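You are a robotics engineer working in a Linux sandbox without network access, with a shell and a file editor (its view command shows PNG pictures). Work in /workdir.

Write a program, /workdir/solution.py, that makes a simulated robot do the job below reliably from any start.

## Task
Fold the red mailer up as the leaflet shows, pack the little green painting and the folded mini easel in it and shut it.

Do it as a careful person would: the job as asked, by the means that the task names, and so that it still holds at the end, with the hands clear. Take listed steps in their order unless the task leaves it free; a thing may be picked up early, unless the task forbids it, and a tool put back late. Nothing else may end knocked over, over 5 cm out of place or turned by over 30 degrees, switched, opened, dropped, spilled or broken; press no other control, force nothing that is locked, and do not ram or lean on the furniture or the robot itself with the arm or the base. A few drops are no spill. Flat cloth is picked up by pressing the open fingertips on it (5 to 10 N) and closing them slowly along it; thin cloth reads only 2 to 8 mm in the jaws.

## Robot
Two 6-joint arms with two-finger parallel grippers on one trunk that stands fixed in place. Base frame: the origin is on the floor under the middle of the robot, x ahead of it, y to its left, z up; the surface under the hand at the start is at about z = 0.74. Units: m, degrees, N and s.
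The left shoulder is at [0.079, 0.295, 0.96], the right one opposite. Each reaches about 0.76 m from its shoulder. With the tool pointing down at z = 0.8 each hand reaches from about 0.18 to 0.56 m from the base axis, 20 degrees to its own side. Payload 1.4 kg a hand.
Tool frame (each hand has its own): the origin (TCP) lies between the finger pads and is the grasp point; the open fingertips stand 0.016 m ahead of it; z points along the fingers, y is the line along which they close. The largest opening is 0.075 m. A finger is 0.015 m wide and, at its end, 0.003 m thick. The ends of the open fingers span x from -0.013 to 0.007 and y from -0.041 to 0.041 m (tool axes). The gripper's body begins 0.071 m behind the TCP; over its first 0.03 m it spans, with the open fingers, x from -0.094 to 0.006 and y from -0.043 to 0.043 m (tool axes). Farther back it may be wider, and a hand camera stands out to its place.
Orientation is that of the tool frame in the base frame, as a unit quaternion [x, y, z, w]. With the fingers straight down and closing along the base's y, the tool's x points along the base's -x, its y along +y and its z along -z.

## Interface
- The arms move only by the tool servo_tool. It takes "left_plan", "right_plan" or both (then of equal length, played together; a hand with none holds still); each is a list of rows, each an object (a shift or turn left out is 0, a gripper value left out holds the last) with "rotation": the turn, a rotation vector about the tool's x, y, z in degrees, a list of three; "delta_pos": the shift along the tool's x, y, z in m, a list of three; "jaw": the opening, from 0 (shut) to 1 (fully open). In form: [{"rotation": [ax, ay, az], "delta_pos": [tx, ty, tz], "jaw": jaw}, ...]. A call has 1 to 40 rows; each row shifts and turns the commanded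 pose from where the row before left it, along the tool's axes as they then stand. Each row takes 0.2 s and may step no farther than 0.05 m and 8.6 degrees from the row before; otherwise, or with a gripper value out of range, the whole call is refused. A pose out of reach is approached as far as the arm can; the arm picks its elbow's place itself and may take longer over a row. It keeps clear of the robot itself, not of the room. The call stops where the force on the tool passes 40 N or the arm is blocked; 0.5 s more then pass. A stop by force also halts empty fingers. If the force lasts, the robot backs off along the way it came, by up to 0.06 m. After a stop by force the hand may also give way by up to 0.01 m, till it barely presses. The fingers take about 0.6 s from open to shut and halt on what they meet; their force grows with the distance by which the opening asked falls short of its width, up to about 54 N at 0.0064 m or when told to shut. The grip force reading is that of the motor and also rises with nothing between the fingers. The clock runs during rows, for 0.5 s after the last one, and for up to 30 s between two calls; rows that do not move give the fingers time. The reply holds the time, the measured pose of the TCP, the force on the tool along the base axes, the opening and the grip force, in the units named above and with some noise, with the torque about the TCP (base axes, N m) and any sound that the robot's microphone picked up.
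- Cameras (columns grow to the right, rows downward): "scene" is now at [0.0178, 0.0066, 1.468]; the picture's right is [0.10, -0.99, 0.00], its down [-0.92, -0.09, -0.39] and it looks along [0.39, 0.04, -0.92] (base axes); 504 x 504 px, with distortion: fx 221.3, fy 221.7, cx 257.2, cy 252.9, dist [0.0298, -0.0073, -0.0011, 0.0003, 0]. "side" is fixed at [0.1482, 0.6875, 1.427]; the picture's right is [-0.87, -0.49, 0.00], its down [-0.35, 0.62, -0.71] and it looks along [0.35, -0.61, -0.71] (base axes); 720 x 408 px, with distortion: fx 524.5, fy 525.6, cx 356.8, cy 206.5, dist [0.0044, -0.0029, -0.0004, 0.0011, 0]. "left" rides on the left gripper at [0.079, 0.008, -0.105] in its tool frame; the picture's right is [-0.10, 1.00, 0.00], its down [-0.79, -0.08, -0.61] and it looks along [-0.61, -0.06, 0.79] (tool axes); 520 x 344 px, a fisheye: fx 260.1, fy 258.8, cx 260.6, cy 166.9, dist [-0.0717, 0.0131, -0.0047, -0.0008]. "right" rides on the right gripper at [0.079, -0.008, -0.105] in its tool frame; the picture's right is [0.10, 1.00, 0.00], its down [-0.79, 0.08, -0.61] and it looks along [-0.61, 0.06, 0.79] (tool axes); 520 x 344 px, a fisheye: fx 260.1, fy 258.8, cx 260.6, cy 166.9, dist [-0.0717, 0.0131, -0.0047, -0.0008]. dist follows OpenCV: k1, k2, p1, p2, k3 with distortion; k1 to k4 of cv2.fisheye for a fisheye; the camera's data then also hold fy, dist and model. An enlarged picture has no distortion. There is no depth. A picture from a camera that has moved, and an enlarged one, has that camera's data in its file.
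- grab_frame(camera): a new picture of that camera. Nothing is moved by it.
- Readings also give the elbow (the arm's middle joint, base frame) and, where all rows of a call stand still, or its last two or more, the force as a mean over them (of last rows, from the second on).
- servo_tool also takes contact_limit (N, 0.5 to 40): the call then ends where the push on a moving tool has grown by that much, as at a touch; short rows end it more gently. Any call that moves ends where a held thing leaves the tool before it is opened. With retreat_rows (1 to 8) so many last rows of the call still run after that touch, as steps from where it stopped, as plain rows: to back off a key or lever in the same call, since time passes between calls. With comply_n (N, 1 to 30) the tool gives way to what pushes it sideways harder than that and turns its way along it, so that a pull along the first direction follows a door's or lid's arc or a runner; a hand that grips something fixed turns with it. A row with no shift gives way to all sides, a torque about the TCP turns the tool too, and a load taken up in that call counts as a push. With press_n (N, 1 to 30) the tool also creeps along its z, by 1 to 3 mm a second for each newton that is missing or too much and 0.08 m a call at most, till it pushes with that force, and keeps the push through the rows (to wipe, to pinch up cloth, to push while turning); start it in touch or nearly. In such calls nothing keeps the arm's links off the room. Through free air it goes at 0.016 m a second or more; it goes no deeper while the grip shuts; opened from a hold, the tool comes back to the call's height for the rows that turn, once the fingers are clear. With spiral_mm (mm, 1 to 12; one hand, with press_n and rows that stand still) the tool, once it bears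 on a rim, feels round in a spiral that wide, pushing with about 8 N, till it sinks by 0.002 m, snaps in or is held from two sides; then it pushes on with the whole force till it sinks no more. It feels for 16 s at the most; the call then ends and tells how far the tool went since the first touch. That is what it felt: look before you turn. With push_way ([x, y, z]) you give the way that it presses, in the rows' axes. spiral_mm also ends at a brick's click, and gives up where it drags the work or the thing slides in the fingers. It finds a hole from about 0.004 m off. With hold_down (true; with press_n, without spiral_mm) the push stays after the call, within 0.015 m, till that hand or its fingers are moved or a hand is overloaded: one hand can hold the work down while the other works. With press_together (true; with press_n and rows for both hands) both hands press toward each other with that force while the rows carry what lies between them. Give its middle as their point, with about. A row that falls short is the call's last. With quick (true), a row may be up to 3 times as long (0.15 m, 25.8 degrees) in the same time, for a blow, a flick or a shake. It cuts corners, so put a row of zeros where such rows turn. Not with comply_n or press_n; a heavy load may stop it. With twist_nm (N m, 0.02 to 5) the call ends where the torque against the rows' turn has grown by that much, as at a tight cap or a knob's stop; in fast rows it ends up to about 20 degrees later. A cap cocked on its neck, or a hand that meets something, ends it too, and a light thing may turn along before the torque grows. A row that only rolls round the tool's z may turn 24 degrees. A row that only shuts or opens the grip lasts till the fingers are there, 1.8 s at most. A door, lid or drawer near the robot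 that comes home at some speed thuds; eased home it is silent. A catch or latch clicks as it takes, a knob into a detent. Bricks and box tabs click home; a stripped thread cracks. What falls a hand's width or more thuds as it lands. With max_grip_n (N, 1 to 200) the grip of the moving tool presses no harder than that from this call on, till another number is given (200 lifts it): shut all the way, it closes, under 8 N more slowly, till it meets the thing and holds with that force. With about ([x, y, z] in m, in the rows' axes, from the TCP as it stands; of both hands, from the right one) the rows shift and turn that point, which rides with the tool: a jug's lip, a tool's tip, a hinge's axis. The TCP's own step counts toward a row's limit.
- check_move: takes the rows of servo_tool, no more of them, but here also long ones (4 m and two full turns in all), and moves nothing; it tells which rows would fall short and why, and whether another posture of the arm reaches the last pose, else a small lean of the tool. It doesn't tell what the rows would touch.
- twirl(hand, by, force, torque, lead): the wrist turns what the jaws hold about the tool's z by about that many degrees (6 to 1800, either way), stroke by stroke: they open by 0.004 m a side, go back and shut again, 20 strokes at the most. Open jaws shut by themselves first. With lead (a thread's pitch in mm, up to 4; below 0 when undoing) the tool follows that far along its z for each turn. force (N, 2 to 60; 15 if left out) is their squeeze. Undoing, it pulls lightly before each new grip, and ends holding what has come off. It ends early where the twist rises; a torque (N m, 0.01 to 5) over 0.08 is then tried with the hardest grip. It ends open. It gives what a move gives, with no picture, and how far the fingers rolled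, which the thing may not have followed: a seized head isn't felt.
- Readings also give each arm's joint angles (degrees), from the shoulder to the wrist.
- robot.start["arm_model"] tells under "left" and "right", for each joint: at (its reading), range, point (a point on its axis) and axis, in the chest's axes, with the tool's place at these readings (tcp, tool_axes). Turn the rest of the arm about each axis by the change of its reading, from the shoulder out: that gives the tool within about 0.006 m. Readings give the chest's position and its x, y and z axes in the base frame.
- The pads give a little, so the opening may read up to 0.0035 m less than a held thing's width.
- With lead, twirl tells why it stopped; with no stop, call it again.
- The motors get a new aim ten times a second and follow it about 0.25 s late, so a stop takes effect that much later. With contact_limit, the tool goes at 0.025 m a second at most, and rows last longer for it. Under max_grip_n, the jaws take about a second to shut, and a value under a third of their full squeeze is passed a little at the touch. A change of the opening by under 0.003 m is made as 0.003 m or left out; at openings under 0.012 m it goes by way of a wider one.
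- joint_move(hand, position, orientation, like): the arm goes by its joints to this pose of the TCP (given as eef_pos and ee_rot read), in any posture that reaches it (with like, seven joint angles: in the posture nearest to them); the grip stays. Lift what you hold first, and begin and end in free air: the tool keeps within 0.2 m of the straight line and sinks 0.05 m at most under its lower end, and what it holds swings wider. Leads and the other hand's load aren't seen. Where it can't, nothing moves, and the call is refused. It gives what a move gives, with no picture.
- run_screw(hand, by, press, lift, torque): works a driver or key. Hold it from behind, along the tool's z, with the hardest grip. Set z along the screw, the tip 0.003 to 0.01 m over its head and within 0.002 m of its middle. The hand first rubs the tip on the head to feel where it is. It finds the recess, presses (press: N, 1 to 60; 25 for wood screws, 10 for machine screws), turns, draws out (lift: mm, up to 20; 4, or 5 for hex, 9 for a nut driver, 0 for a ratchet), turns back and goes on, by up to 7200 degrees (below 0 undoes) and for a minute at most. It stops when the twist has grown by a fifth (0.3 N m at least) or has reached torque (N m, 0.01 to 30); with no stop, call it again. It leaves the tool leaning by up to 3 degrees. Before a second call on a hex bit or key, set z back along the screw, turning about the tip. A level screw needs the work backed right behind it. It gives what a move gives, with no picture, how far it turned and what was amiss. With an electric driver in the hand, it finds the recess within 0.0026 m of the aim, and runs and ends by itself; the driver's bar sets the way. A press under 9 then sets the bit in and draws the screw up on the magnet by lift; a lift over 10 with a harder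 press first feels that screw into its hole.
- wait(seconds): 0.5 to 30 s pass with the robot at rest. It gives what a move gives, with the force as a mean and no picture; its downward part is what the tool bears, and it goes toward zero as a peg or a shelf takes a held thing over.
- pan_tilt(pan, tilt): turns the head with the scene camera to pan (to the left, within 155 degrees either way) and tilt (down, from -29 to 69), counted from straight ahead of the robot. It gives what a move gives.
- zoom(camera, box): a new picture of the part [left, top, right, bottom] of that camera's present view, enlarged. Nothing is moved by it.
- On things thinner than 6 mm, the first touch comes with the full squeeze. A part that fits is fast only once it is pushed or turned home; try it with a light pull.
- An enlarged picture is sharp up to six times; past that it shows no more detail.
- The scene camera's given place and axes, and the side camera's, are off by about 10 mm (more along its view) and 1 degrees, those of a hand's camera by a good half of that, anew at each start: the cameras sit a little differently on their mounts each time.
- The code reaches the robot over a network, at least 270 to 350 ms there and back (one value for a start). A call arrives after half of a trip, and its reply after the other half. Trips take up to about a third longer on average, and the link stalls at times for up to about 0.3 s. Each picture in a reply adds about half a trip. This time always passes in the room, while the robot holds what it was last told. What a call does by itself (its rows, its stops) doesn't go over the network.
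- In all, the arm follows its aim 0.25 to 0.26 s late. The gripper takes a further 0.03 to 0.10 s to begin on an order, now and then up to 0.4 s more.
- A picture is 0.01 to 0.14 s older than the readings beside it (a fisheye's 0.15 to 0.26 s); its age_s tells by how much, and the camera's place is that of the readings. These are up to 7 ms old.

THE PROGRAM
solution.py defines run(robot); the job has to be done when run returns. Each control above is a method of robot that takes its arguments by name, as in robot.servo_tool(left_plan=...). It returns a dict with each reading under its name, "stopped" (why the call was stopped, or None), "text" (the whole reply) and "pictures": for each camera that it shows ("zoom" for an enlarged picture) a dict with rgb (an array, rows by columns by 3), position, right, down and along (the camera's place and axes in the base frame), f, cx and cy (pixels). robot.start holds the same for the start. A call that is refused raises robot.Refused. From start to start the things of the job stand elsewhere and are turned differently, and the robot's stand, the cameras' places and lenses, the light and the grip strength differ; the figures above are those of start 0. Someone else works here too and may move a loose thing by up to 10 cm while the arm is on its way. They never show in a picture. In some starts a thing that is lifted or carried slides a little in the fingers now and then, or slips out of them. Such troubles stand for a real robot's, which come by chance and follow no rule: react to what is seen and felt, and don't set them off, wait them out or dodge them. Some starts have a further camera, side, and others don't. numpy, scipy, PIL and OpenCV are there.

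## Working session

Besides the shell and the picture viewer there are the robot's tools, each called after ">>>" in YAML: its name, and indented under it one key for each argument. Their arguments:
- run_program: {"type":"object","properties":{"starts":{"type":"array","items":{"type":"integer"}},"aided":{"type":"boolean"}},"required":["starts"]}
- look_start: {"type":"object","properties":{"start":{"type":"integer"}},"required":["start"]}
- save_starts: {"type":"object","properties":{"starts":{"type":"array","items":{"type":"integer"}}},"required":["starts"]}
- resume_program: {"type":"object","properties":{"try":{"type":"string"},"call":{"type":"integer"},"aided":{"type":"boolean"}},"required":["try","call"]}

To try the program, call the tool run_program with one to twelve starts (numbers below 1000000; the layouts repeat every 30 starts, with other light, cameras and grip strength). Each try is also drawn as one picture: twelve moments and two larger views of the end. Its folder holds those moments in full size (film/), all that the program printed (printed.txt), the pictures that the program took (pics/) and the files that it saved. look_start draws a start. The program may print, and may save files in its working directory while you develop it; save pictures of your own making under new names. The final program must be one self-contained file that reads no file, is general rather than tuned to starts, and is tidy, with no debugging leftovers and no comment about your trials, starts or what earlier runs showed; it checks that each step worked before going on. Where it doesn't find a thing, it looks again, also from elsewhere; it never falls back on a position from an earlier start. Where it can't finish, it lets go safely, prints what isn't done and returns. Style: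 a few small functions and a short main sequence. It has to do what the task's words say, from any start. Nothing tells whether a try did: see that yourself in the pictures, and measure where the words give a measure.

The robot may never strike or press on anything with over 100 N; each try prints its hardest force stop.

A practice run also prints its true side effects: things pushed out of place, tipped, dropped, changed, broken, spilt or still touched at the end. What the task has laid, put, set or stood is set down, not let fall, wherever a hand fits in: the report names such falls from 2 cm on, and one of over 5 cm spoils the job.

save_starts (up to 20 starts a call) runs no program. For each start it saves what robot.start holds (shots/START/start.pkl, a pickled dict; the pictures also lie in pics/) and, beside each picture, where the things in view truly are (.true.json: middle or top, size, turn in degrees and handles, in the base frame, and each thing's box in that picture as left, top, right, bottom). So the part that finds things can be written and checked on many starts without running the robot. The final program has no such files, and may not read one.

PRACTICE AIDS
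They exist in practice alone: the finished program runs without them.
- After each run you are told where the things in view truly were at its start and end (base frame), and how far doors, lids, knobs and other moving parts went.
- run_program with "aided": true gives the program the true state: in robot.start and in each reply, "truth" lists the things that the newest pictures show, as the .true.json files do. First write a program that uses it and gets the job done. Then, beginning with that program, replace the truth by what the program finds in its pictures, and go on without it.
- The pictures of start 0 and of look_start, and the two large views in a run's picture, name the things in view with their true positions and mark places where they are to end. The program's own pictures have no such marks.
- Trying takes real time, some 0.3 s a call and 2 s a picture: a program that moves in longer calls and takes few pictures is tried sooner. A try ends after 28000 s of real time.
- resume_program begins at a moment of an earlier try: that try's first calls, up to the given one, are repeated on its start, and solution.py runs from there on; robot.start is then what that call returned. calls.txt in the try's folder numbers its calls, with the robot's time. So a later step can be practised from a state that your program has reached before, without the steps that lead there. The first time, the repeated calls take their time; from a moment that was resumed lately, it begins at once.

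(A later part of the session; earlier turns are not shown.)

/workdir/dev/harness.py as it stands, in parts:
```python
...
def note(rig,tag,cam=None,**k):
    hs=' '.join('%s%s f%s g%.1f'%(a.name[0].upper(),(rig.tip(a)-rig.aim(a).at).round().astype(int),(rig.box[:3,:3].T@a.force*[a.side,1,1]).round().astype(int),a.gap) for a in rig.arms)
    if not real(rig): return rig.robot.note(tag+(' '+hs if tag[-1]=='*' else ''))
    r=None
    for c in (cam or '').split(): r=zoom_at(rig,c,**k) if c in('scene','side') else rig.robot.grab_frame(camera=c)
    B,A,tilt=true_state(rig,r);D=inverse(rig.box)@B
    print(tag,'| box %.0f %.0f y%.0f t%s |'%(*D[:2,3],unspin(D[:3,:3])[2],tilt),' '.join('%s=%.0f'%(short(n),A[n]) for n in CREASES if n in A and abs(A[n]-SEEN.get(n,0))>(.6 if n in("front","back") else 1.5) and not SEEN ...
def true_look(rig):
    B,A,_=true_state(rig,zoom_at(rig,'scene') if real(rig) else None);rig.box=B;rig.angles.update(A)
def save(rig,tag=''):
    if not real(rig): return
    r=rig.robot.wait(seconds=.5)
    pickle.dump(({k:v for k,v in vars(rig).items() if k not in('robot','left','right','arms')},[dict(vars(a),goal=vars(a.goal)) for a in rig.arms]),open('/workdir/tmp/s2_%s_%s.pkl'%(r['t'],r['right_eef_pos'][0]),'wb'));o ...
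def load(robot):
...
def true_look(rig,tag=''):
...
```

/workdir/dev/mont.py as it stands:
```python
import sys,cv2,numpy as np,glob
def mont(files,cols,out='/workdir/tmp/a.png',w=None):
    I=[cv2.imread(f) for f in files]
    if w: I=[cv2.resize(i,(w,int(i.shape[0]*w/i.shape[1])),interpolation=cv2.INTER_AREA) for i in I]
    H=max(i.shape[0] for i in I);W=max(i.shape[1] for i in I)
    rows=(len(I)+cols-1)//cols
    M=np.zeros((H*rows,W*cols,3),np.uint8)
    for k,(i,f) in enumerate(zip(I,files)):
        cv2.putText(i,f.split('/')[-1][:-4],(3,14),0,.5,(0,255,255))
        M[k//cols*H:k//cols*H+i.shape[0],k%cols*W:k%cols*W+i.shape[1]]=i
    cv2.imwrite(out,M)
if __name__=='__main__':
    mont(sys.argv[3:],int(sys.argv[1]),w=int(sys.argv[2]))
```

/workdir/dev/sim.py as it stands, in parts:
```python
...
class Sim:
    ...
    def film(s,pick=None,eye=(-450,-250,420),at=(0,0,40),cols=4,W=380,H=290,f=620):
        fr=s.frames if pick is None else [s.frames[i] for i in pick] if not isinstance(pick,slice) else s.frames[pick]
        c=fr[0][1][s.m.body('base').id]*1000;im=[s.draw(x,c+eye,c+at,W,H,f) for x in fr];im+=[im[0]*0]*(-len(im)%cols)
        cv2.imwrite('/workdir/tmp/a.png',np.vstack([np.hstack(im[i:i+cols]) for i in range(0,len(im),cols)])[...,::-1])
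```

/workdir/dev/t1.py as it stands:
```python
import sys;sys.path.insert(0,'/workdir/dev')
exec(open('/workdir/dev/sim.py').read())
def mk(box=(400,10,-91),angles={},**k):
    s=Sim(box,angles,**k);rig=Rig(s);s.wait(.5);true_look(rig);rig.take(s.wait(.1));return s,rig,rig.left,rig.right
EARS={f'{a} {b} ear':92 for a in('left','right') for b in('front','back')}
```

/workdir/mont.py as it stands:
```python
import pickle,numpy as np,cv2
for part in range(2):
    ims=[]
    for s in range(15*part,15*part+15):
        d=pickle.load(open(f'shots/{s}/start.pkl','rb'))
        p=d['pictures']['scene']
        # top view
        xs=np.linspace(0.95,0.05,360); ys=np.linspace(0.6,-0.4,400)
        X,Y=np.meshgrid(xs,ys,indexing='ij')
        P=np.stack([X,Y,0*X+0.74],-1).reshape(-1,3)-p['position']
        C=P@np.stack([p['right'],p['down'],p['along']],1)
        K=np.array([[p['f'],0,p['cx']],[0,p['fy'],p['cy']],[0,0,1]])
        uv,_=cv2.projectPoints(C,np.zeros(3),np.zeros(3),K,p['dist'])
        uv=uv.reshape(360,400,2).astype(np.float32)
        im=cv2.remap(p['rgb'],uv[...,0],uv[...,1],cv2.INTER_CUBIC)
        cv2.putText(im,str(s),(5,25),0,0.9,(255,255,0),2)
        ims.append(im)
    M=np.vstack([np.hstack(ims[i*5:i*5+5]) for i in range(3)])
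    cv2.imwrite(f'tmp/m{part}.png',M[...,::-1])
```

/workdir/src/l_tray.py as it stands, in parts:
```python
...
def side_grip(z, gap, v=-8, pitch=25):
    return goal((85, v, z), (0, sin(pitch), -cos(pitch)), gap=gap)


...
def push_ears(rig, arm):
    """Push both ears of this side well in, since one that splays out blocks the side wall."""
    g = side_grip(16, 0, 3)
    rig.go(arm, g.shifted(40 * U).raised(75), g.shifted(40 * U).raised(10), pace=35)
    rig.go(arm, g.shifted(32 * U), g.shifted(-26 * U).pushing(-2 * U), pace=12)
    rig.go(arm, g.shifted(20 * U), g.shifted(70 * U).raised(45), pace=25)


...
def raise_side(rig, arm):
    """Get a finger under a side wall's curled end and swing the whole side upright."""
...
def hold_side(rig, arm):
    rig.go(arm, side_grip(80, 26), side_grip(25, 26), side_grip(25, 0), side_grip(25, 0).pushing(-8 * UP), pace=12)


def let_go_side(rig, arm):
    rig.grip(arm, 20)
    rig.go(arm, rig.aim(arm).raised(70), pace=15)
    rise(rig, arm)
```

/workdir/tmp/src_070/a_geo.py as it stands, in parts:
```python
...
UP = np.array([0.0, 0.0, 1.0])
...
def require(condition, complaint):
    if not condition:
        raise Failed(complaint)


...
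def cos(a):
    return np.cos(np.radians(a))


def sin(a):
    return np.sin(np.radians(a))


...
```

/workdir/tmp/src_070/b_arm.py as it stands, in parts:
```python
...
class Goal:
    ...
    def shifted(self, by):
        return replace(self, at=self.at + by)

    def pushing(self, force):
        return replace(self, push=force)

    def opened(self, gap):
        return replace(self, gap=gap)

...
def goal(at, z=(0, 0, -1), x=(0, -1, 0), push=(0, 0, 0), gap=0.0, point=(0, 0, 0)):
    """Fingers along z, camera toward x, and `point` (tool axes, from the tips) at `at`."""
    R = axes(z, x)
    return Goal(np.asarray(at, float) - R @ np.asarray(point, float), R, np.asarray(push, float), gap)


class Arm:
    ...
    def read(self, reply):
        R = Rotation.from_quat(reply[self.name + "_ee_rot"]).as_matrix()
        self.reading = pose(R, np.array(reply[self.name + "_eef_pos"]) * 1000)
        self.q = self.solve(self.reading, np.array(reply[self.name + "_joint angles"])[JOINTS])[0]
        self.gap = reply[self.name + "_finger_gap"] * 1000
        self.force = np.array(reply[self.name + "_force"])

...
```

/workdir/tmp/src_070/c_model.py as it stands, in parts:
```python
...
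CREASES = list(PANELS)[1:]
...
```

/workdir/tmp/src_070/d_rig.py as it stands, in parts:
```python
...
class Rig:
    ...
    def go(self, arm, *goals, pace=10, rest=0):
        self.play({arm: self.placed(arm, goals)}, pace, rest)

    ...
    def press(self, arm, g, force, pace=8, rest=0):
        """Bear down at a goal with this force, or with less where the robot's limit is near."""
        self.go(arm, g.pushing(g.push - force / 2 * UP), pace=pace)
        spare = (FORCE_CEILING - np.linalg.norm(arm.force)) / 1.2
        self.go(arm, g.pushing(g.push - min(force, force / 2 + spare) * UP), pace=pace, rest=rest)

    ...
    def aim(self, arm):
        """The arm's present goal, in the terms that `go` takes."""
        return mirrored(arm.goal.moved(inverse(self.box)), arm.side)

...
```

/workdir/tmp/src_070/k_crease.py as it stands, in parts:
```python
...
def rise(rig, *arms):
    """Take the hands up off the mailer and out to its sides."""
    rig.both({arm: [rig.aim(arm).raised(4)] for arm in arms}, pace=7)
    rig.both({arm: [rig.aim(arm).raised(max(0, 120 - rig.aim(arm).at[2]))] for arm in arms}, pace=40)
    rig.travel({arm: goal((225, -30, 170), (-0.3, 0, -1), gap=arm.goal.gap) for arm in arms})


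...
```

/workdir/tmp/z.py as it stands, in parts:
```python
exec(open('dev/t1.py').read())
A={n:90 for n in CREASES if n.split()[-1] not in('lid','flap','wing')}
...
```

```bash
cd /workdir; for r in 044 045 046 076 078 079; do echo == $r; cat runs/${r}*/printed.txt | grep -v SAVED | cut -c1-190 | sed 's/lw=-2 //' | head -24; done
```

```text
== 044
shut | box 0 0 y0 t0 | front=89 back=91 rfe=90 rbe=90 ro=90 rt=73 ri=107 lfe=96 lbe=92 lt=3 | R[0 2 7] f[ 2 -2 18] g8.5 L[ 3  2 -6] f[-1  2 18] g62.1
    None 5.1 ["right joints allow a turn about the tool's z of: [70.0, -170.0]", 'heard: click, click']
light | box -0 1 y0 t0 | front=89 back=91 rfe=90 rbe=90 ro=90 rt=81 ri=99 lfe=96 lbe=92 lt=3 | R[0 3 5] f[ 2 -2  9] g9.5 L[ 4  2 -6] f[ 0  1 18] g62.1
P10 | box -0 1 y0 t0 | front=89 back=91 rfe=90 rbe=90 ro=90 rt=81 ri=99 lfe=96 lbe=92 lt=3 | R[0 2 1] f[ 0 -1  9] g9.5 L[ 4  2 -6] f[ 0  2 19] g62.1
P20 | box 0 0 y0 t0 | front=89 back=91 rfe=90 rbe=90 ro=90 rt=82 ri=99 lfe=96 lbe=91 lt=3 | R[ 0 -1 -4] f[0 1 9] g9.5 L[ 4  2 -6] f[-1  0 19] g62.1
    None 0.2 ["right joints allow a turn about the tool's z of: [70.0, -170.0]"]
open | box 0 0 y0 t0 | front=89 back=91 rfe=90 rbe=90 ro=90 rt=81 ri=98 lfe=96 lbe=91 lt=3 | R[ 0  0 -1] f[ 2 -1  1] g20.4 L[ 4  2 -6] f[ 0  2 18] g62.0
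out | box 0 0 y0 t0 | back=91 rfe=90 rbe=90 ro=90 rt=81 ri=98 lfe=96 lbe=91 lt=3 | R[-1  1  0] f[ 0  1 -1] g20.4 L[ 4  2 -6] f[ 0  0 18] g62.0
== 045
shut | box 0 0 y0 t0 | front=89 back=91 rfe=90 rbe=90 ro=90 rt=72 ri=108 lfe=96 lbe=91 lt=3 | R[0 2 5] f[ 0  1 12] g8.4 L[ 3  2 -6] f[-1  2 18] g62.1
gap 9.2 clicks 0
light | box 0 0 y0 t0 | front=89 back=91 rfe=90 rbe=90 ro=90 rt=72 ri=108 lfe=96 lbe=91 lt=3 | R[0 2 5] f[ 3 -3  8] g9.2 L[ 3  2 -6] f[-1  1 18] g62.1
held | box 0 0 y0 t0 | front=89 back=91 rfe=90 rbe=90 ro=90 rt=72 ri=108 lfe=96 lbe=91 lt=3 | R[0 1 3] f[ 0  0 17] g8.4 L[ 3  2 -6] f[ 0  2 17] g62.1
free | box 0 0 y0 t0 | front=83 back=83 rfe=90 rbe=90 ro=90 rt=72 ri=108 lfe=95 lbe=84 | R[0 2 3] f[ 1 -1 17] g8.4 L[-1  5  0] f[ 0 -3 -1] g62.3
under | box -0 1 y0 t0 | front=83 back=83 rfe=90 rbe=90 ro=90 rt=72 ri=108 lt=7 li=15 | R[0 2 3] f[ 0 -2 16] g8.4 L[ 3 -1 -1] f[ 3  2 -2] g0.0
up | box 0 0 y1 t0 | front=83 rfe=90 rbe=90 ro=90 rt=72 ri=108 lfe=95 lbe=86 lo=74 lt=13 li=21 | R[0 2 3] f[ 2 -2 16] g8.4 L[ 1 -2 -2] f[0 1 0] g50.3
shut | box -0 1 y-1 t0 | front=83 back=83 rfe=90 rbe=90 ro=90 rt=72 ri=108 lfe=90 lbe=90 lo=90 lt=72 li=108 | R[1 2 3] f[ 1 -2 15] g8.4 L[-1  3  3] f[-1 -1  7] g8.4
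gap 9.1 clicks 0
light | box -0 1 y-1 t0 | front=83 back=83 rfe=90 rbe=90 ro=90 rt=72 ri=108 lfe=90 lbe=90 lo=90 lt=72 li=108 | R[1 2 3] f[ 1 -2 15] g8.4 L[-1  3  3] f[1 0 8] g9.1
   >> stopped in row 7 (left hand): the force on the tool passed its limit at 48 N (the readings are from after the stop); the commanded pose is now the measured one
FAILED stopped in row 7 (left hand): the force on the tool passed its limit at 48 N (the readings are from after the stop); the commanded pose is now the measured one
== 046
light | box 0 0 y0 t0 | front=83 back=83 rfe=90 rbe=90 ro=90 rt=76 ri=105 lfe=90 lbe=90 lo=90 lt=72 li=108 | R[1 2 2] f[ 1 -2 15] g9.3 L[-1  3  3] f[ 0 -1  8] g9.1
down | box 0 0 y0 t0 | front=83 back=83 rfe=90 rbe=90 ro=90 rt=78 ri=102 lfe=90 lbe=90 lo=90 lt=72 li=108 | R[ 2  2 -1] f[ 1 -2 15] g9.3 L[-1  3  3] f[0 0 6] g9.1
clicks 0
light | box 4 -2 y-1 t0 | front=83 back=83 rfe=90 rbe=90 ro=90 rt=80 ri=100 lfe=90 lbe=90 lo=90 lt=71 li=109 | R[ 4 -3 -6] f[0 3 5] g9.1 L[-4  3  3] f[ 0 -2  4] g9.2
   >> heard: click, click
down | box 4 -2 y-1 t0 | front=84 back=84 rfe=90 rbe=90 ro=90 rt=80 ri=100 lfe=90 lbe=90 lo=90 lt=71 li=109 | R[ 4 -4 -1] f[ 2 -1 19] g9.1 L[-4  3  3] f[ 0 -1  3] g9.2
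clicks 2
light | box 0 0 y0 t0 | front=86 back=86 rfe=90 rbe=90 ro=90 rt=80 ri=100 lfe=90 lbe=90 lo=90 lt=75 li=105 | R[ 4 -3 -2] f[ 2 -3 18] g9.1 L[ 0  1 -3] f[-1 -1  7] g9.3
down | box 0 0 y0 t0 | front=86 back=86 rfe=90 rbe=90 ro=90 rt=80 ri=100 lfe=90 lbe=90 lo=90 lt=76 li=105 | R[ 4 -3 -2] f[ 2 -2 18] g9.1 L[-1  0 -2] f[ 0  1 10] g9.6
clicks 0
light | box -4 -2 y2 t0 | front=86 back=86 rfe=90 rbe=90 ro=90 rt=80 ri=100 lfe=90 lbe=90 lo=90 lt=76 li=104 | R[ 1 -2 -2] f[ 2 -2 13] g9.2 L[ 1 -4 -7] f[0 2 0] g9.2
down | box -4 -2 y2 t0 | front=86 back=86 rfe=90 rbe=90 ro=90 rt=80 ri=100 lfe=90 lbe=90 lo=90 lt=76 li=104 | R[ 1 -2 -2] f[ 1  0 13] g9.2 L[ 2 -5 -3] f[ 2 -4 12] g9.2
clicks 0
light | box -6 -2 y2 t0 | front=86 back=86 rfe=90 rbe=90 ro=90 rt=80 ri=100 lfe=90 lbe=90 lo=90 lt=76 li=105 | R[ 0 -2 -2] f[ 1 -1 12] g9.2 L[ 2 -5 -7] f[0 0 1] g9.3
down | box -6 -2 y2 t0 | front=86 back=86 rfe=90 rbe=90 ro=90 rt=80 ri=100 lfe=90 lbe=90 lo=90 lt=76 li=105 | R[ 0 -2 -2] f[ 0  0 10] g9.2 L[ 3 -5 -4] f[ 3 -3 17] g9.5
clicks 0
light | box -7 -2 y2 t0 | front=86 back=86 rfe=90 rbe=90 ro=90 rt=80 ri=100 lfe=90 lbe=90 lo=90 lt=76 li=104 | R[-1 -2 -3] f[-1 -1 10] g9.2 L[ 3 -5 -8] f[1 0 1] g9.0
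down | box -7 -2 y2 t0 | front=86 back=86 rfe=90 rbe=90 ro=90 rt=80 ri=100 lfe=90 lbe=90 lo=90 lt=76 li=104 | R[-1 -2 -3] f[0 1 9] g9.2 L[ 3 -5 -4] f[ 1 -2 17] g9.0
clicks 0
FAILED no click
== 076
up | box -5 5 y0 t0 | back=92 rfe=89 rbe=89 rt=2 ri=11 lfe=91 lbe=91 lw=-4 lo=87 lt=6 li=15 | R[ 1  0 -2] f[ 1 -1 13] g2.0 L[-3 -5 -1] f[1 2 0] g54.6
30 | box -5 5 y0 t0 | lo=90 lt=16 li=23 | R[-2 -1 -2] f[ 3 -2 19] g2.0 L[-6 -4  0] f[ 9 -2  4] g54.1
45 | box -5 5 y0 t0 | lt=23 li=26 | R[-2 -1 -2] f[ 5 -3 15] g2.0 L[-4 -4 -1] f[ 8 -4  6] g54.2
60 | box -5 5 y0 t0 | lt=33 | R[-2 -1 -2] f[ 1 -1 20] g2.0 L[-2 -5 -1] f[ 6 -2  7] g54.2
75 | box -5 5 y0 t0 | lt=46 li=28 | R[-1 -1 -2] f[ 1 -2 19] g2.0 L[ 0 -5 -1] f[ 7 -3 13] g54.2
90 | box -4 5 y0 t0 | lt=62 | R[-1 -2 -3] f[ 1 -1 19] g2.0 L[ 1 -5  0] f[ 7 -3 17] g54.4
105 | box -4 5 y0 t0 | lw=-1 lt=68 li=37 | R[ 1 -1 -3] f[ 0  0 20] g2.0 L[ 1 -5  1] f[ 7 -5 22] g54.6
120 | box -4 5 y0 t0 | front=88 li=50 | R[ 1 -2 -2] f[ 0  0 19] g2.0 L[-5 -1  1] f[-1 -2  4] g46.9
150 | box -4 5 y0 t0 | li=86 | R[ 1 -1 -2] f[ 1 -1 19] g2.0 L[-1 -1  0] f[ 0 -2  2] g35.5
pinch | box -5 5 y1 t0 | lt=65 li=115 | R[ 1 -2 -2] f[ 0  0 18] g2.0 L[-1 -1 -2] f[-3  3 -5] g8.3
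seat | box -5 4 y1 t0 | lo=51 lt=37 li=68 | R[ 1 -1 -3] f[-2 -2 18] g2.0 L[-1  0  1] f[-1  0 -2] g3.1
FAILED no click
== 078
90 | box -5 5 y0 t0 | back=92 rfe=90 rbe=90 rt=2 ri=11 lfe=91 lbe=91 lo=90 lt=66 li=28 | R[-1 -1 -2] f[ 1  0 14] g2.0 L[ 1 -6 -1] f[ 6 -3 15] g54.6
105 | box -5 5 y0 t0 | lt=69 li=38 | R[-1 -1 -2] f[ 0  1 18] g2.0 L[ 1 -5  0] f[ 8 -4 22] g54.6
150 | box -5 5 y0 t0 | front=88 lt=67 li=85 | R[ 1 -1 -2] f[ 0 -1 18] g2.0 L[-2  0  1] f[ 2 -2  3] g35.5
pinch | box -9 4 y1 t2 | ro=2 li=114 | R[-3 -1 -2] f[ 1 -3 15] g2.0 L[ 3 -4 -7] f[-5  4 -1] g8.5
free | box -10 -7 y0 t2 | back=91 rfe=87 rbe=87 | R[1 3 1] f[ 0 -3 -1] g20.1 L[  5 -14  -8] f[-1  2  0] g8.3
light | box -11 -8 y0 t2 | front=82 back=82 | R[ 0 -1  2] f[ 0 -3 -1] g20.1 L[  6 -15  -9] f[ 0  1 -1] g9.0
drag | box -11 -8 y0 t0 |  | R[-1 -1  2] f[ 1 -2  0] g20.1 L[  5 -16  -9] f[1 0 9] g9.2
z 11.5
lean8 | box -1 -4 y-1 t0 | lt=69 li=111 | R[-1 -1  2] f[ 0 -2  0] g20.1 L[ -9 -11  -4] f[ 8 -6 23] g9.2
lean16 | box 18 2 y0 t0 | lt=71 li=110 | R[-1 -1  2] f[-1 -1  0] g20.1 L[-31  -9  -7] f[10 -5 26] g10.0
lean24 | box 33 7 y1 t0 | lt=74 li=107 | R[-1 -1  2] f[ 0 -1  0] g20.1 L[-46  -8 -12] f[ 7  0 25] g12.6
open | box 6 -4 y-6 t23 | front=80 back=81 lt=57 | R[-1 -1  2] f[1 0 0] g20.1 L[-19   5   3] f[-2  3  0] g24.1
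FAILED no click
== 079
p25 | box -5 5 y2 t0 | front=87 back=91 lid=-6 rfe=90 rbe=90 rt=2 ri=11 lfe=82 lbe=73 | R[ 1 -2 -2] f[ 1 -1 13] g2.0 L[-1  0  0] f[-1 -2 -1] g61.5
p30 | box -4 5 y2 t0 | front=89 back=92 lid=-1 | R[ 0 -4 -3] f[-1  1 10] g2.2 L[ 0 -2  1] f[-1 -2 -1] g61.5
p35 | box -4 6 y2 t1 | front=90 | R[ 0 -4 -4] f[-1  1  9] g2.2 L[ 0 -2  1] f[ 0 -3  0] g61.5
p40 | box -4 6 y1 t1 | front=91 | R[ 1 -4 -4] f[-1  1  9] g2.2 L[ 0 -2  1] f[ 1 -1  0] g61.5
 | box 1 3 y-0 t1 | rfe=90 lfe=82 lbe=73 | g 2.2 61.5 f 16 19
90 | box -0 4 y0 t0 | lfe=91 lbe=91 lw=-5 lo=90 lt=46 li=32 | R[ 3 -4 -6] f[ 2 -1  9] g2.0 L[-2 -5  2] f[10 -5 20] g54.4
105 | box -0 4 y0 t0 | lw=-3 lt=68 li=34 | R[ 4 -4 -5] f[ 1 -2 11] g2.2 L[-2 -5  1] f[ 7 -3 20] g54.6
150 | box -0 4 y0 t0 | back=92 li=88 | R[ 5 -4 -5] f[ 1 -1 11] g2.0 L[-3  0  1] f[ 0 -1  3] g35.4
near | box -6 2 y2 t1 | li=113 | R[ 1 -4 -5] f[-1  0  7] g2.0 L[ 0 -3 -1] f[-4  3 -3] g9.0
pinch | box -6 2 y1 t1 | lt=65 li=115 | R[ 1 -4 -5] f[ 1 -1  8] g2.0 L[ 0 -3 -1] f[-1  1  0] g8.5
light | box -6 1 y2 t0 |  | R[ 2 -4 -5] f[-2  0  7] g2.0 L[ 1 -6 -5] f[-1  1  3] g9.0
drag | box -6 1 y2 t0 |  | R[ 2 -4 -5] f[ 0 -2  9] g2.0 L[ 0 -6 -6] f[ 0 -1  8] g9.4
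light | box -6 0 y2 t0 |  | R[ 1 -4 -5] f[-1 -2  8] g2.0 L[  0 -10 -10] f[-1  3  1] g9.2
drag | box -6 0 y2 t0 |  | R[ 1 -4 -5] f[-1  0  7] g2.0 L[  0 -10  -8] f[-1  1 15] g9.4
open | box -6 1 y2 t0 | lo=59 lt=37 li=70 | R[ 1 -4 -5] f[-2  1  6] g2.0 L[-2  0  1] f[ 1 -1 -1] g24.5
FAILED no click
```

```bash
cd /workdir; python3 - <<'E'
import json,glob
f=sorted(glob.glob('shots/14/pics/*scene*.true.json'))[0]
T=json.load(open(f))
T=T.get('things',T) if isinstance(T,dict) else T
for t in T: print(json.dumps(t)[:420])
E
ls runs/047*/ runs/047*/pics | head -50
```

```text
{"name": "red mailer", "centre": [0.397, 0.016, 0.741], "size": [0.176, 0.113, 0.003], "yaw": -98.0, "tilt": 0, "foot_top_z": [0.74, 0.743], "box": [188, 270, 246, 310]}
{"name": "little green painting", "centre": [0.405, -0.271, 0.748], "size": [0.052, 0.075, 0.017], "yaw": 179.0, "tilt": 0, "foot_top_z": [0.74, 0.757], "box": [288, 254, 315, 275]}
{"name": "red mailer inside", "top": [0.401, 0.016, 0.743], "size": [0.132, 0.086], "yaw": -98.0}
{"name": "folded mini easel", "centre": [0.51, -0.235, 0.749], "size": [0.048, 0.09, 0.018], "yaw": -61.0, "tilt": 0, "foot_top_z": [0.74, 0.758], "box": [268, 233, 292, 254]}
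{"name": "drain hopper", "centre": [0.335, 0.54, 0.765], "size": [0.32, 0.084, 0.05], "yaw": -90.0, "tilt": 0, "foot_top_z": [0.74, 0.79], "box": [-1, 326, 92, 377]}
{"name": "red mailer right inner wall", "centre": [0.37, -0.165, 0.741], "handles": [[0.367, -0.186, 0.741]], "moves": "turns", "axis": [-0.99, 0.14, 0.0], "pivot": [0.374, -0.136, 0.741], "now": 0.0, "shut_open": [90.0, 0.0], "box": [262, 267, 285, 299]}
{"name": "catch beaker", "centre": [0.335, 0.315, 0.775], "size": [0.058, 0.057, 0.07], "yaw": -90.0, "tilt": 0, "foot_top_z": [0.74, 0.81], "box": [92, 317, 126, 344]}
{"name": "red mailer right wall top", "centre": [0.375, -0.133, 0.741], "moves": "turns", "axis": [-0.99, 0.14, 0.0], "pivot": [0.375, -0.129, 0.741], "now": 0.0, "shut_open": [90.0, 0.0], "box": [260, 269, 267, 299]}
{"name": "thumb nut", "centre": [0.431, 0.315, 0.757], "size": [0.027, 0.027, 0.015], "yaw": -90.0, "tilt": 0, "foot_top_z": [0.75, 0.765], "box": [109, 296, 120, 307]}
{"name": "red mailer right outer wall", "centre": [0.38, -0.1, 0.741], "moves": "turns", "axis": [-0.99, 0.14, 0.0], "pivot": [0.384, -0.071, 0.741], "now": -0.0, "shut_open": [90.0, 0.0], "box": [242, 267, 265, 303]}
{"name": "thumb nut", "centre": [0.483, 0.315, 0.757], "size": [0.027, 0.027, 0.015], "yaw": -90.0, "tilt": 0, "foot_top_z": [0.75, 0.765], "box": [109, 282, 120, 292]}
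{"name": "spacer tube", "centre": [0.529, 0.315, 0.787], "size": [0.019, 0.019, 0.075], "yaw": -90.0, "tilt": 0, "foot_top_z": [0.75, 0.825], "box": [101, 260, 120, 278]}
{"name": "red mailer right back ear", "centre": [0.465, -0.104, 0.741], "handles": [[0.458, -0.123, 0.741]], "moves": "turns", "axis": [-0.99, 0.14, 0.0], "pivot": [0.47, -0.08, 0.741], "now": 0.0, "shut_open": [90.0, 0.0], "box": [240, 255, 256, 270]}
{"name": "red mailer right front ear", "centre": [0.297, -0.08, 0.741], "handles": [[0.298, -0.1, 0.741]], "moves": "turns", "axis": [-0.99, 0.14, 0.0], "pivot": [0.299, -0.055, 0.741], "now": -0.0, "shut_open": [90.0, 0.0], "box": [244, 302, 264, 321]}
{"name": "peg board", "centre": [0.505, 0.315, 0.753], "size": [0.05, 0.19, 0.026], "yaw": -90.0, "tilt": 0, "foot_top_z": [0.74, 0.766], "box": [107, 256, 126, 313]}
{"name": "spacer tube", "centre": [0.579, 0.315, 0.787], "size": [0.019, 0.019, 0.075], "yaw": -90.0, "tilt": 0, "foot_top_z": [0.75, 0.825], "box": [102, 247, 120, 265]}
runs/047_start14/:
calls.txt
film
film.png
pics
printed.txt
solution.py

runs/047_start14/pics:
226_zoom.json
226_zoom.png
242_zoom.json
242_zoom.png
247_zoom.json
247_zoom.png
250_zoom.json
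250_zoom.png
252_zoom.json
252_zoom.png
255_zoom.json
255_zoom.png
257_zoom.json
257_zoom.png
260_zoom.json
260_zoom.png
264_zoom.json
264_zoom.png
280_zoom.json
280_zoom.png
284_zoom.json
284_zoom.png
291_zoom.json
291_zoom.png
295_zoom.json
295_zoom.png
296_zoom.json
296_zoom.png
297_zoom.json
297_zoom.png
```

```bash
cd /workdir; cat > dev/e13.py <<'E'
def die(z, gap, lean, u=89.6, inward=3, down=0):
    along = -sin(lean), sin(25) * cos(lean), -cos(25) * cos(lean)
    return goal((u, -8, z), along, gap=gap, point=(0, -gap / 2, 0), push=-inward*U-down*UP)
def side(rig,A):
    c=A.name;push_ears(rig,A);note(rig,'pushed',c);raise_side(rig,A);note(rig,'up',c);rig.heard=''
    for k,g in enumerate([die(51,42,45,97),die(50,32,42),die(51,24,35,down=5),die(49,19,20,down=8),die(42,16,5,down=8),die(24,14,0,down=3)]):
        rig.go(A,g,pace=8);note(rig,'d%d*'%k,c)
    rig.go(A,side_grip(22,9),rest=2);note(rig,'near*',c)
    for grip,F in ((7,14),(14,24)):
        if 'click' in rig.heard: break
        rig.go(A,side_grip(28,9));rig.grip(A,0);rig.go(A, side_grip(28, 0).pushing(-F * UP));note(rig,'load',c);rig.grip(A, 0, grip)
        rig.go(A, side_grip(24, 0).pushing(-F * UP), pace=3);note(rig,'drag',c)
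    rig.go(A,side_grip(22,9));rig.grip(A,24);rig.go(A,side_grip(75,24));note(rig,'open',c)
    require('click' in rig.heard,'no click')
    rig.go(A, side_grip(75, 4), pace=15, rest=1)
    rig.go(A, side_grip(65, 4), pace=6)
    rig.press(A, side_grip(64, 4), 25, pace=6, rest=2);note(rig,'pressed',c)
    rig.go(A, side_grip(65, 4), side_grip(80, 4), pace=15)
def run(robot):
    rig=load(robot);L,R=rig.left,rig.right
    try:
        note(rig,'start','right')
        g=rig.aim(L).shifted(-4*U);g=g.pushing(g.push*UP*.8).opened(66)
        rig.go(L,g,pace=3,rest=1);note(rig,'eased','right')
        rig.go(L,g.shifted(2*V),pace=3,rest=1);note(rig,'eased','right')
        side(rig,R);hold_side(rig,R);rise(rig,L);true_look(rig);side(rig,L);rise(rig,L);let_go_side(rig,R);true_look(rig);save(rig,'tray')
    except Failed as e: print('FAILED',e)
E
cat > tmp/t2.py <<'E'
exec(open('dev/t1.py').read());exec(open('dev/e13.py').read())
s,rig,L,R=mk(angles={**EARS,'front':44,'back':38,'left inner':11,'right inner':11},items=False)
s.My[CREASES.index('right top')]*=1.3
rise(rig,L,R)
for f,*a in [(hold_down,L,45,15),(pinch_front,R),(rise,L),(hold_ears,L),(let_go_front,R)]:
    f(rig,*a);true_look(rig)
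s.note('held')
g=rig.aim(L);g=g.pushing(g.push*UP*.8).opened(66);rig.go(L,g,pace=3,rest=1);s.note('eased')
s.quiet='^L'
try: side(rig,R)
except Failed as e: print(e)
s.film(slice(3,11),eye=(-450,-60,120),at=(0,-70,60),f=900)
E
python3 tmp/t2.py | cut -c1-260
```

```text
held: box 401 10 -0 y-90 t0 front=88 back=92 rfe=92 rbe=92 ri=11 lfe=91 lbe=90 li=11 :: L.a0|base=27 L.a0|left_back_ear=27 L.a3|lid=2 L.b0|base=27 L.b0|left_front_ear=10 R.a0|front=67 R.a1|front=22 R.b0|front=67 R.b1|front=18
eased: box 401 10 -0 y-90 t0 front=86 back=90 rfe=92 rbe=92 ri=11 lfe=93 lbe=91 li=11 :: L.a0|left_back_ear=19 L.a3|lid=1 L.b0|left_front_ear=10
pushed: box 403 9 -0 y-89 t0 front=59 back=79 rfe=92 rbe=92 ri=11 lfe=85 lbe=85 li=11 :: R.a0|right_back_ear=4 R.b0|right_back_ear=19 R.b0|right_front_ear=6
up: box 398 14 -0 y-91 t0 front=45 back=58 rfe=92 rbe=92 ro=86 rt=3 ri=18 lfe=92 lbe=82 li=11 :: R.a0|right_inner=8 R.a1|right_inner=7
d0* R[-2 -4  2] f[5 1 9] g41.9 L[ 3 11  1] f[ 0  1 20] g65.9: box 395 16 4 y-92 t3 front=45 back=60 rfe=98 rbe=100 ro=95 rt=8 ri=26 lfe=92 lbe=90 lo=3 li=11 :: R.a0|right_inner=7
d1* R[-1 -7  2] f[10 -6 -2] g31.9 L[ 3 12  0] f[ 0  1 20] g66.0: box 394 18 -0 y-92 t0 front=45 back=59 rfe=101 rbe=101 ro=96 rt=17 ri=31 lfe=92 lbe=86 li=11 :: R.a0|right_inner=11
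d2* R[-7 -7  6] f[ 5 -6  3] g24.2 L[ 3 12  0] f[ 0  1 20] g66.0: box 394 18 -0 y-92 t0 front=45 back=59 rfe=104 rbe=102 ro=95 rt=30 ri=32 lfe=92 lbe=86 li=11 :: R.a0|right_inner=12
d3* R[-13  -7  10] f[11 -9 22] g19.3 L[ 3 12  0] f[ 0  1 19] g66.0: box 394 18 -0 y-92 t0 front=49 back=59 rfe=118 rbe=108 ro=96 rt=51 ri=30 lfe=92 lbe=87 li=11 :: R.a0|right_inner=32 R.b0|right_outer=6
d4* R[-16  -6  22] f[ 21 -26  61] g15.9 L[ 3 12  1] f[ 0  1 19] g66.0: box 394 18 -0 y-92 t0 front=50 back=59 rfe=120 rbe=110 ro=97 rt=52 ri=31 lfe=92 lbe=87 li=11 :: R.a0|right_inner=69 R.b0|right_outer=14 R.b0|right_top=9
d5* R[-19  -5  41] f[ 27 -40  99] g13.5 L[ 2 10  1] f[ 0  1 20] g65.9: box 394 18 -0 y-92 t0 front=51 back=60 rfe=123 rbe=111 ro=98 rt=52 ri=32 lfe=92 lbe=88 li=11 :: R.a0|right_inner=106 R.b0|right_top=6
near* R[-21  -4  43] f[  6 -23 108] g11.0 L[ 2 10  1] f[ 0  2 20] g65.9: box 394 18 -0 y-92 t0 front=52 back=60 rfe=124 rbe=112 ro=98 rt=54 ri=30 lfe=92 lbe=89 li=11 :: R.a0|right_inner=103 R.b0|right_top=47
load: box 394 18 -0 y-92 t0 front=46 back=59 rfe=117 rbe=110 ro=97 rt=58 ri=14 lfe=92 lbe=89 li=11 :: R.a0|right_inner=97 R.b0|right_inner=53 R.b0|right_top=62
drag: box 394 17 -0 y-92 t0 front=43 back=61 rfe=122 rbe=129 ro=97 rt=82 lfe=92 lbe=90 li=11 :: R.a0|right_inner=56 R.b0|right_inner=48 R.b0|right_top=39
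load: box 395 17 -0 y-91 t0 front=42 back=61 rfe=121 rbe=129 ro=97 rt=83 lfe=92 lbe=91 li=11 :: R.a0|right_inner=47 R.b0|right_inner=57 R.b0|right_top=36
drag: box 395 17 -0 y-91 t0 front=42 back=62 rfe=122 rbe=130 ro=97 rt=83 lfe=92 lbe=91 li=11 :: R.a0|right_inner=48 R.b0|right_inner=51 R.b0|right_top=23
open: box 396 17 -0 y-91 t0 front=45 back=61 rfe=92 rbe=92 ro=72 rt=63 ri=22 lfe=92 lbe=91 li=11 :: R.a0|right_inner=46 R.b0|right_inner=60 R.b0|right_top=44
no click
```

```bash
cd /workdir; for r in 071 072 073 074 075 077; do echo == $r; grep -A8 "^def pinch_ears" runs/${r}*/solution.py | grep -E "side_grip|goal" | tail -2; cat runs/${r}*/printed.txt | grep -v SAVED | cut -c1-190 | sed 's/lw=-2 //' | head -5; done
```

```text
== 071
    g = side_grip(11, 44, 8, 34)
pinch_ears | box -5 3 y1 t0 | front=89 back=92 rfe=90 rbe=90 rt=2 ri=11 lfe=91 lbe=82 lt=2 | R[-1 -1 -1] f[ 0  0 15] g2.0 L[ 3 -3 -8] f[ 0  1 18] g61.4
rise | box -5 3 y1 t0 | front=89 back=92 rfe=90 rbe=90 rt=2 ri=11 lfe=87 lbe=73 | R[ 0  0 -1] f[ 0 -2 12] g2.0 L[-2  0  0] f[-1 -3 -1] g61.5
raise_side | box -5 4 y1 t0 | back=92 rfe=90 rbe=90 rt=2 ri=11 lfe=87 lbe=73 lt=4 li=10 | R[ 0  0 -1] f[ 1 -1 12] g2.0 L[-1 -5 -1] f[-1  3 -2] g59.5
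30 | box -5 4 y1 t0 | front=89 back=92 rfe=90 rbe=90 rt=2 ri=11 lfe=87 lbe=73 lt=4 | R[ 0  0 -1] f[ 0 -1 13] g2.0 L[-5 -1  1] f[ 1 -2  0] g59.5
60 | box -5 4 y1 t0 | front=89 back=92 rfe=90 rbe=90 rt=2 ri=11 lfe=87 lbe=73 lt=4 | R[ 0  0 -1] f[ 0 -1 12] g2.0 L[-1 -2 -1] f[ 2 -3  1] g59.5
== 072
    g = side_grip(11, 44, 8, 34)
pinch_ears | box -5 3 y1 t0 | front=89 back=92 rfe=90 rbe=90 rt=2 ri=11 lfe=90 lbe=82 lt=2 | R[-1 -1 -1] f[ 0 -1 15] g2.0 L[ 3 -3 -8] f[ 0  0 18] g61.4
rise | box -5 3 y1 t0 | lfe=87 lbe=73 | R[-1 -1 -1] f[ 1 -1 14] g2.0 L[-1 -1  1] f[ 0 -1  0] g61.5
raise_side | box -5 3 y1 t0 | li=10 | R[ 0  0 -1] f[ 0 -2 12] g2.0 L[-1 -6 -1] f[-1  3 -1] g59.5
30 | box -5 3 y1 t0 |  | R[ 0  0 -1] f[ 0 -2 13] g2.0 L[-5  0  2] f[ 1 -2  1] g59.5
60 | box -5 3 y1 t0 |  | R[-1  0 -1] f[ 1 -2 13] g2.0 L[ 0 -3 -2] f[ 1 -3  1] g59.5
== 073
    g = side_grip(11, 44, 8, 34)
down | box -5 3 y1 t0 | front=89 back=92 rfe=90 rbe=90 rt=2 ri=11 lt=2 li=10 | R[ 0 -1 -2] f[ 1 -1 15] g2.0 L[0 0 0] f[-1 -2  1] g0.0
0 | box -5 3 y1 t0 | lbe=74 lt=5 li=13 | R[ 0 -1 -2] f[ 0 -1 14] g2.0 L[-4 -3  3] f[ 1  3 -2] g0.0
10 | box -5 3 y1 t0 | lo=3 lt=9 li=18 | R[ 0  0 -1] f[ 2 -3 13] g2.0 L[-4 -2  1] f[ 1  2 -4] g0.0
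20 | box -5 3 y1 t1 | lt=14 li=25 | R[ 0  0 -1] f[ 2 -3 14] g2.0 L[-4 -2  1] f[ 1  2 -3] g0.0
40 | box -5 3 y1 t0 | lo=-0 lt=6 li=10 | R[-1  0 -1] f[ 1 -1 13] g2.0 L[-1 -2 -2] f[1 2 0] g0.0
== 074
    g = side_grip(11, 44, 8, 34)
up | box 2 5 y2 t0 | front=89 back=92 rfe=93 rbe=92 rt=2 lfe=86 lbe=74 lo=3 lt=57 li=24 | R[ 3  1 -1] f[ 1 -2 13] g2.0 L[-3 -7 -2] f[ 1  3 -1] g60.5
FAILED not up
== 075
    g = side_grip(11, 44, 8, 34)
pushed | box -7 8 y-2 t0 | back=92 rfe=87 rbe=87 rt=2 ri=11 lfe=91 lbe=87 lt=2 li=10 | R[ 0  0 -1] f[ 1 -2 12] g2.0 L[ 0 -1  0] f[-1  2 -1] g0.0
up | box -7 8 y-2 t0 | lbe=89 lw=-5 lo=87 lt=9 li=18 | R[ 0  0 -1] f[-1 -1 13] g2.0 L[-3 -5  0] f[1 2 1] g59.5
30 | box -7 8 y-2 t0 | lo=90 lt=12 li=25 | R[ 0  0 -1] f[ 0 -1 12] g2.0 L[ 3 -1 -1] f[ 4 -2  2] g59.3
60 | box -7 8 y-2 t0 | lt=22 li=44 | R[ 0  0 -1] f[ 1  0 13] g2.0 L[10 -1 -2] f[ 8 -3  6] g59.2
90 | box -7 8 y-2 t0 | front=88 lfe=93 lbe=93 lw=-3 lt=30 li=71 | R[ 0  0 -1] f[ 0 -2 15] g2.0 L[ 4  1 -1] f[ 3 -1  4] g59.7
== 077
    g = side_grip(11, 44, 8, 34)
   >> left hand out of reach, approached as far as the arm can: row 16 (row 16: the arm would meet the other arm; short by 0.009 m and 5.0 degrees)
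held | box -6 7 y-1 t0 | front=89 back=92 rfe=88 rbe=89 rt=2 ri=11 lfe=91 lbe=88 | R[ 0  1 -1] f[ 0 -2 13] g2.0 L[ 35 -23  49] f[1 0 0] g0.0
F0 dz2.2 | box -6 7 y-1 t0 |  | R[0 2 1] f[-1  1  5] g2.6 L[ 35 -23  48] f[ 1 -2  0] g0.0
F4 dz3.6 | box -6 7 y0 t0 |  | R[-1  3  2] f[-1  0 -1] g2.6 L[ 35 -23  48] f[ 1 -1  1] g0.0
F8 dz4.6 | box -7 8 y1 t1 | front=88 back=92 rfe=90 | R[-2  5  3] f[ 0  0 -1] g2.4 L[ 35 -23  48] f[ 0 -1  0] g0.0
```

```bash
cd /workdir; ls runs/079*/pics/*.png runs/076*/pics/*.png | head -30; python3 dev/mont.py 2 640 runs/076*/film/*03*.png $(ls runs/076*/pics/*.png | sed -n '1p;5p;9p')
```

```text
runs/076_start5/pics/338_left.png
runs/076_start5/pics/340_left.png
runs/076_start5/pics/342_left.png
runs/076_start5/pics/344_left.png
runs/076_start5/pics/346_left.png
runs/076_start5/pics/348_left.png
runs/076_start5/pics/350_left.png
runs/076_start5/pics/352_left.png
runs/076_start5/pics/354_left.png
runs/076_start5/pics/356_left.png
runs/076_start5/pics/368_left.png
runs/079_start5/pics/330_right.png
runs/079_start5/pics/332_right.png
runs/079_start5/pics/334_right.png
runs/079_start5/pics/336_right.png
runs/079_start5/pics/337_zoom.png
runs/079_start5/pics/347_left.png
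runs/079_start5/pics/349_left.png
runs/079_start5/pics/351_left.png
runs/079_start5/pics/353_left.png
runs/079_start5/pics/355_left.png
runs/079_start5/pics/358_left.png
runs/079_start5/pics/360_left.png
runs/079_start5/pics/363_left.png
runs/079_start5/pics/365_left.png
runs/079_start5/pics/370_left.png
```

```bash
cd /workdir; grep -n -i "front=[3-7]" runs/07[1-9]*/printed.txt runs/08*/printed.txt | cut -c1-220 | head -5; python3 dev/mont.py 2 640 runs/079*/pics/330_right.png runs/079*/pics/337_zoom.png runs/076*/pics/346_left.png runs/076*/pics/356_left.png
```

```text
runs/080_start5/printed.txt:8:p | box -4 3 y1 t0 | front=51 back=88 rfe=90 lfe=84 lbe=74 | R[0 2 0] f[ 0 -1  7] g2.0 L[-1 -1  0] f[ 1 -3  0] g61.5
runs/080_start5/printed.txt:9: | box 1 -0 y-0 t0 | rfe=90 back=88 front=51 lid=-0 lbe=74 lfe=84 | g 2.0 61.5 f 8 20
```

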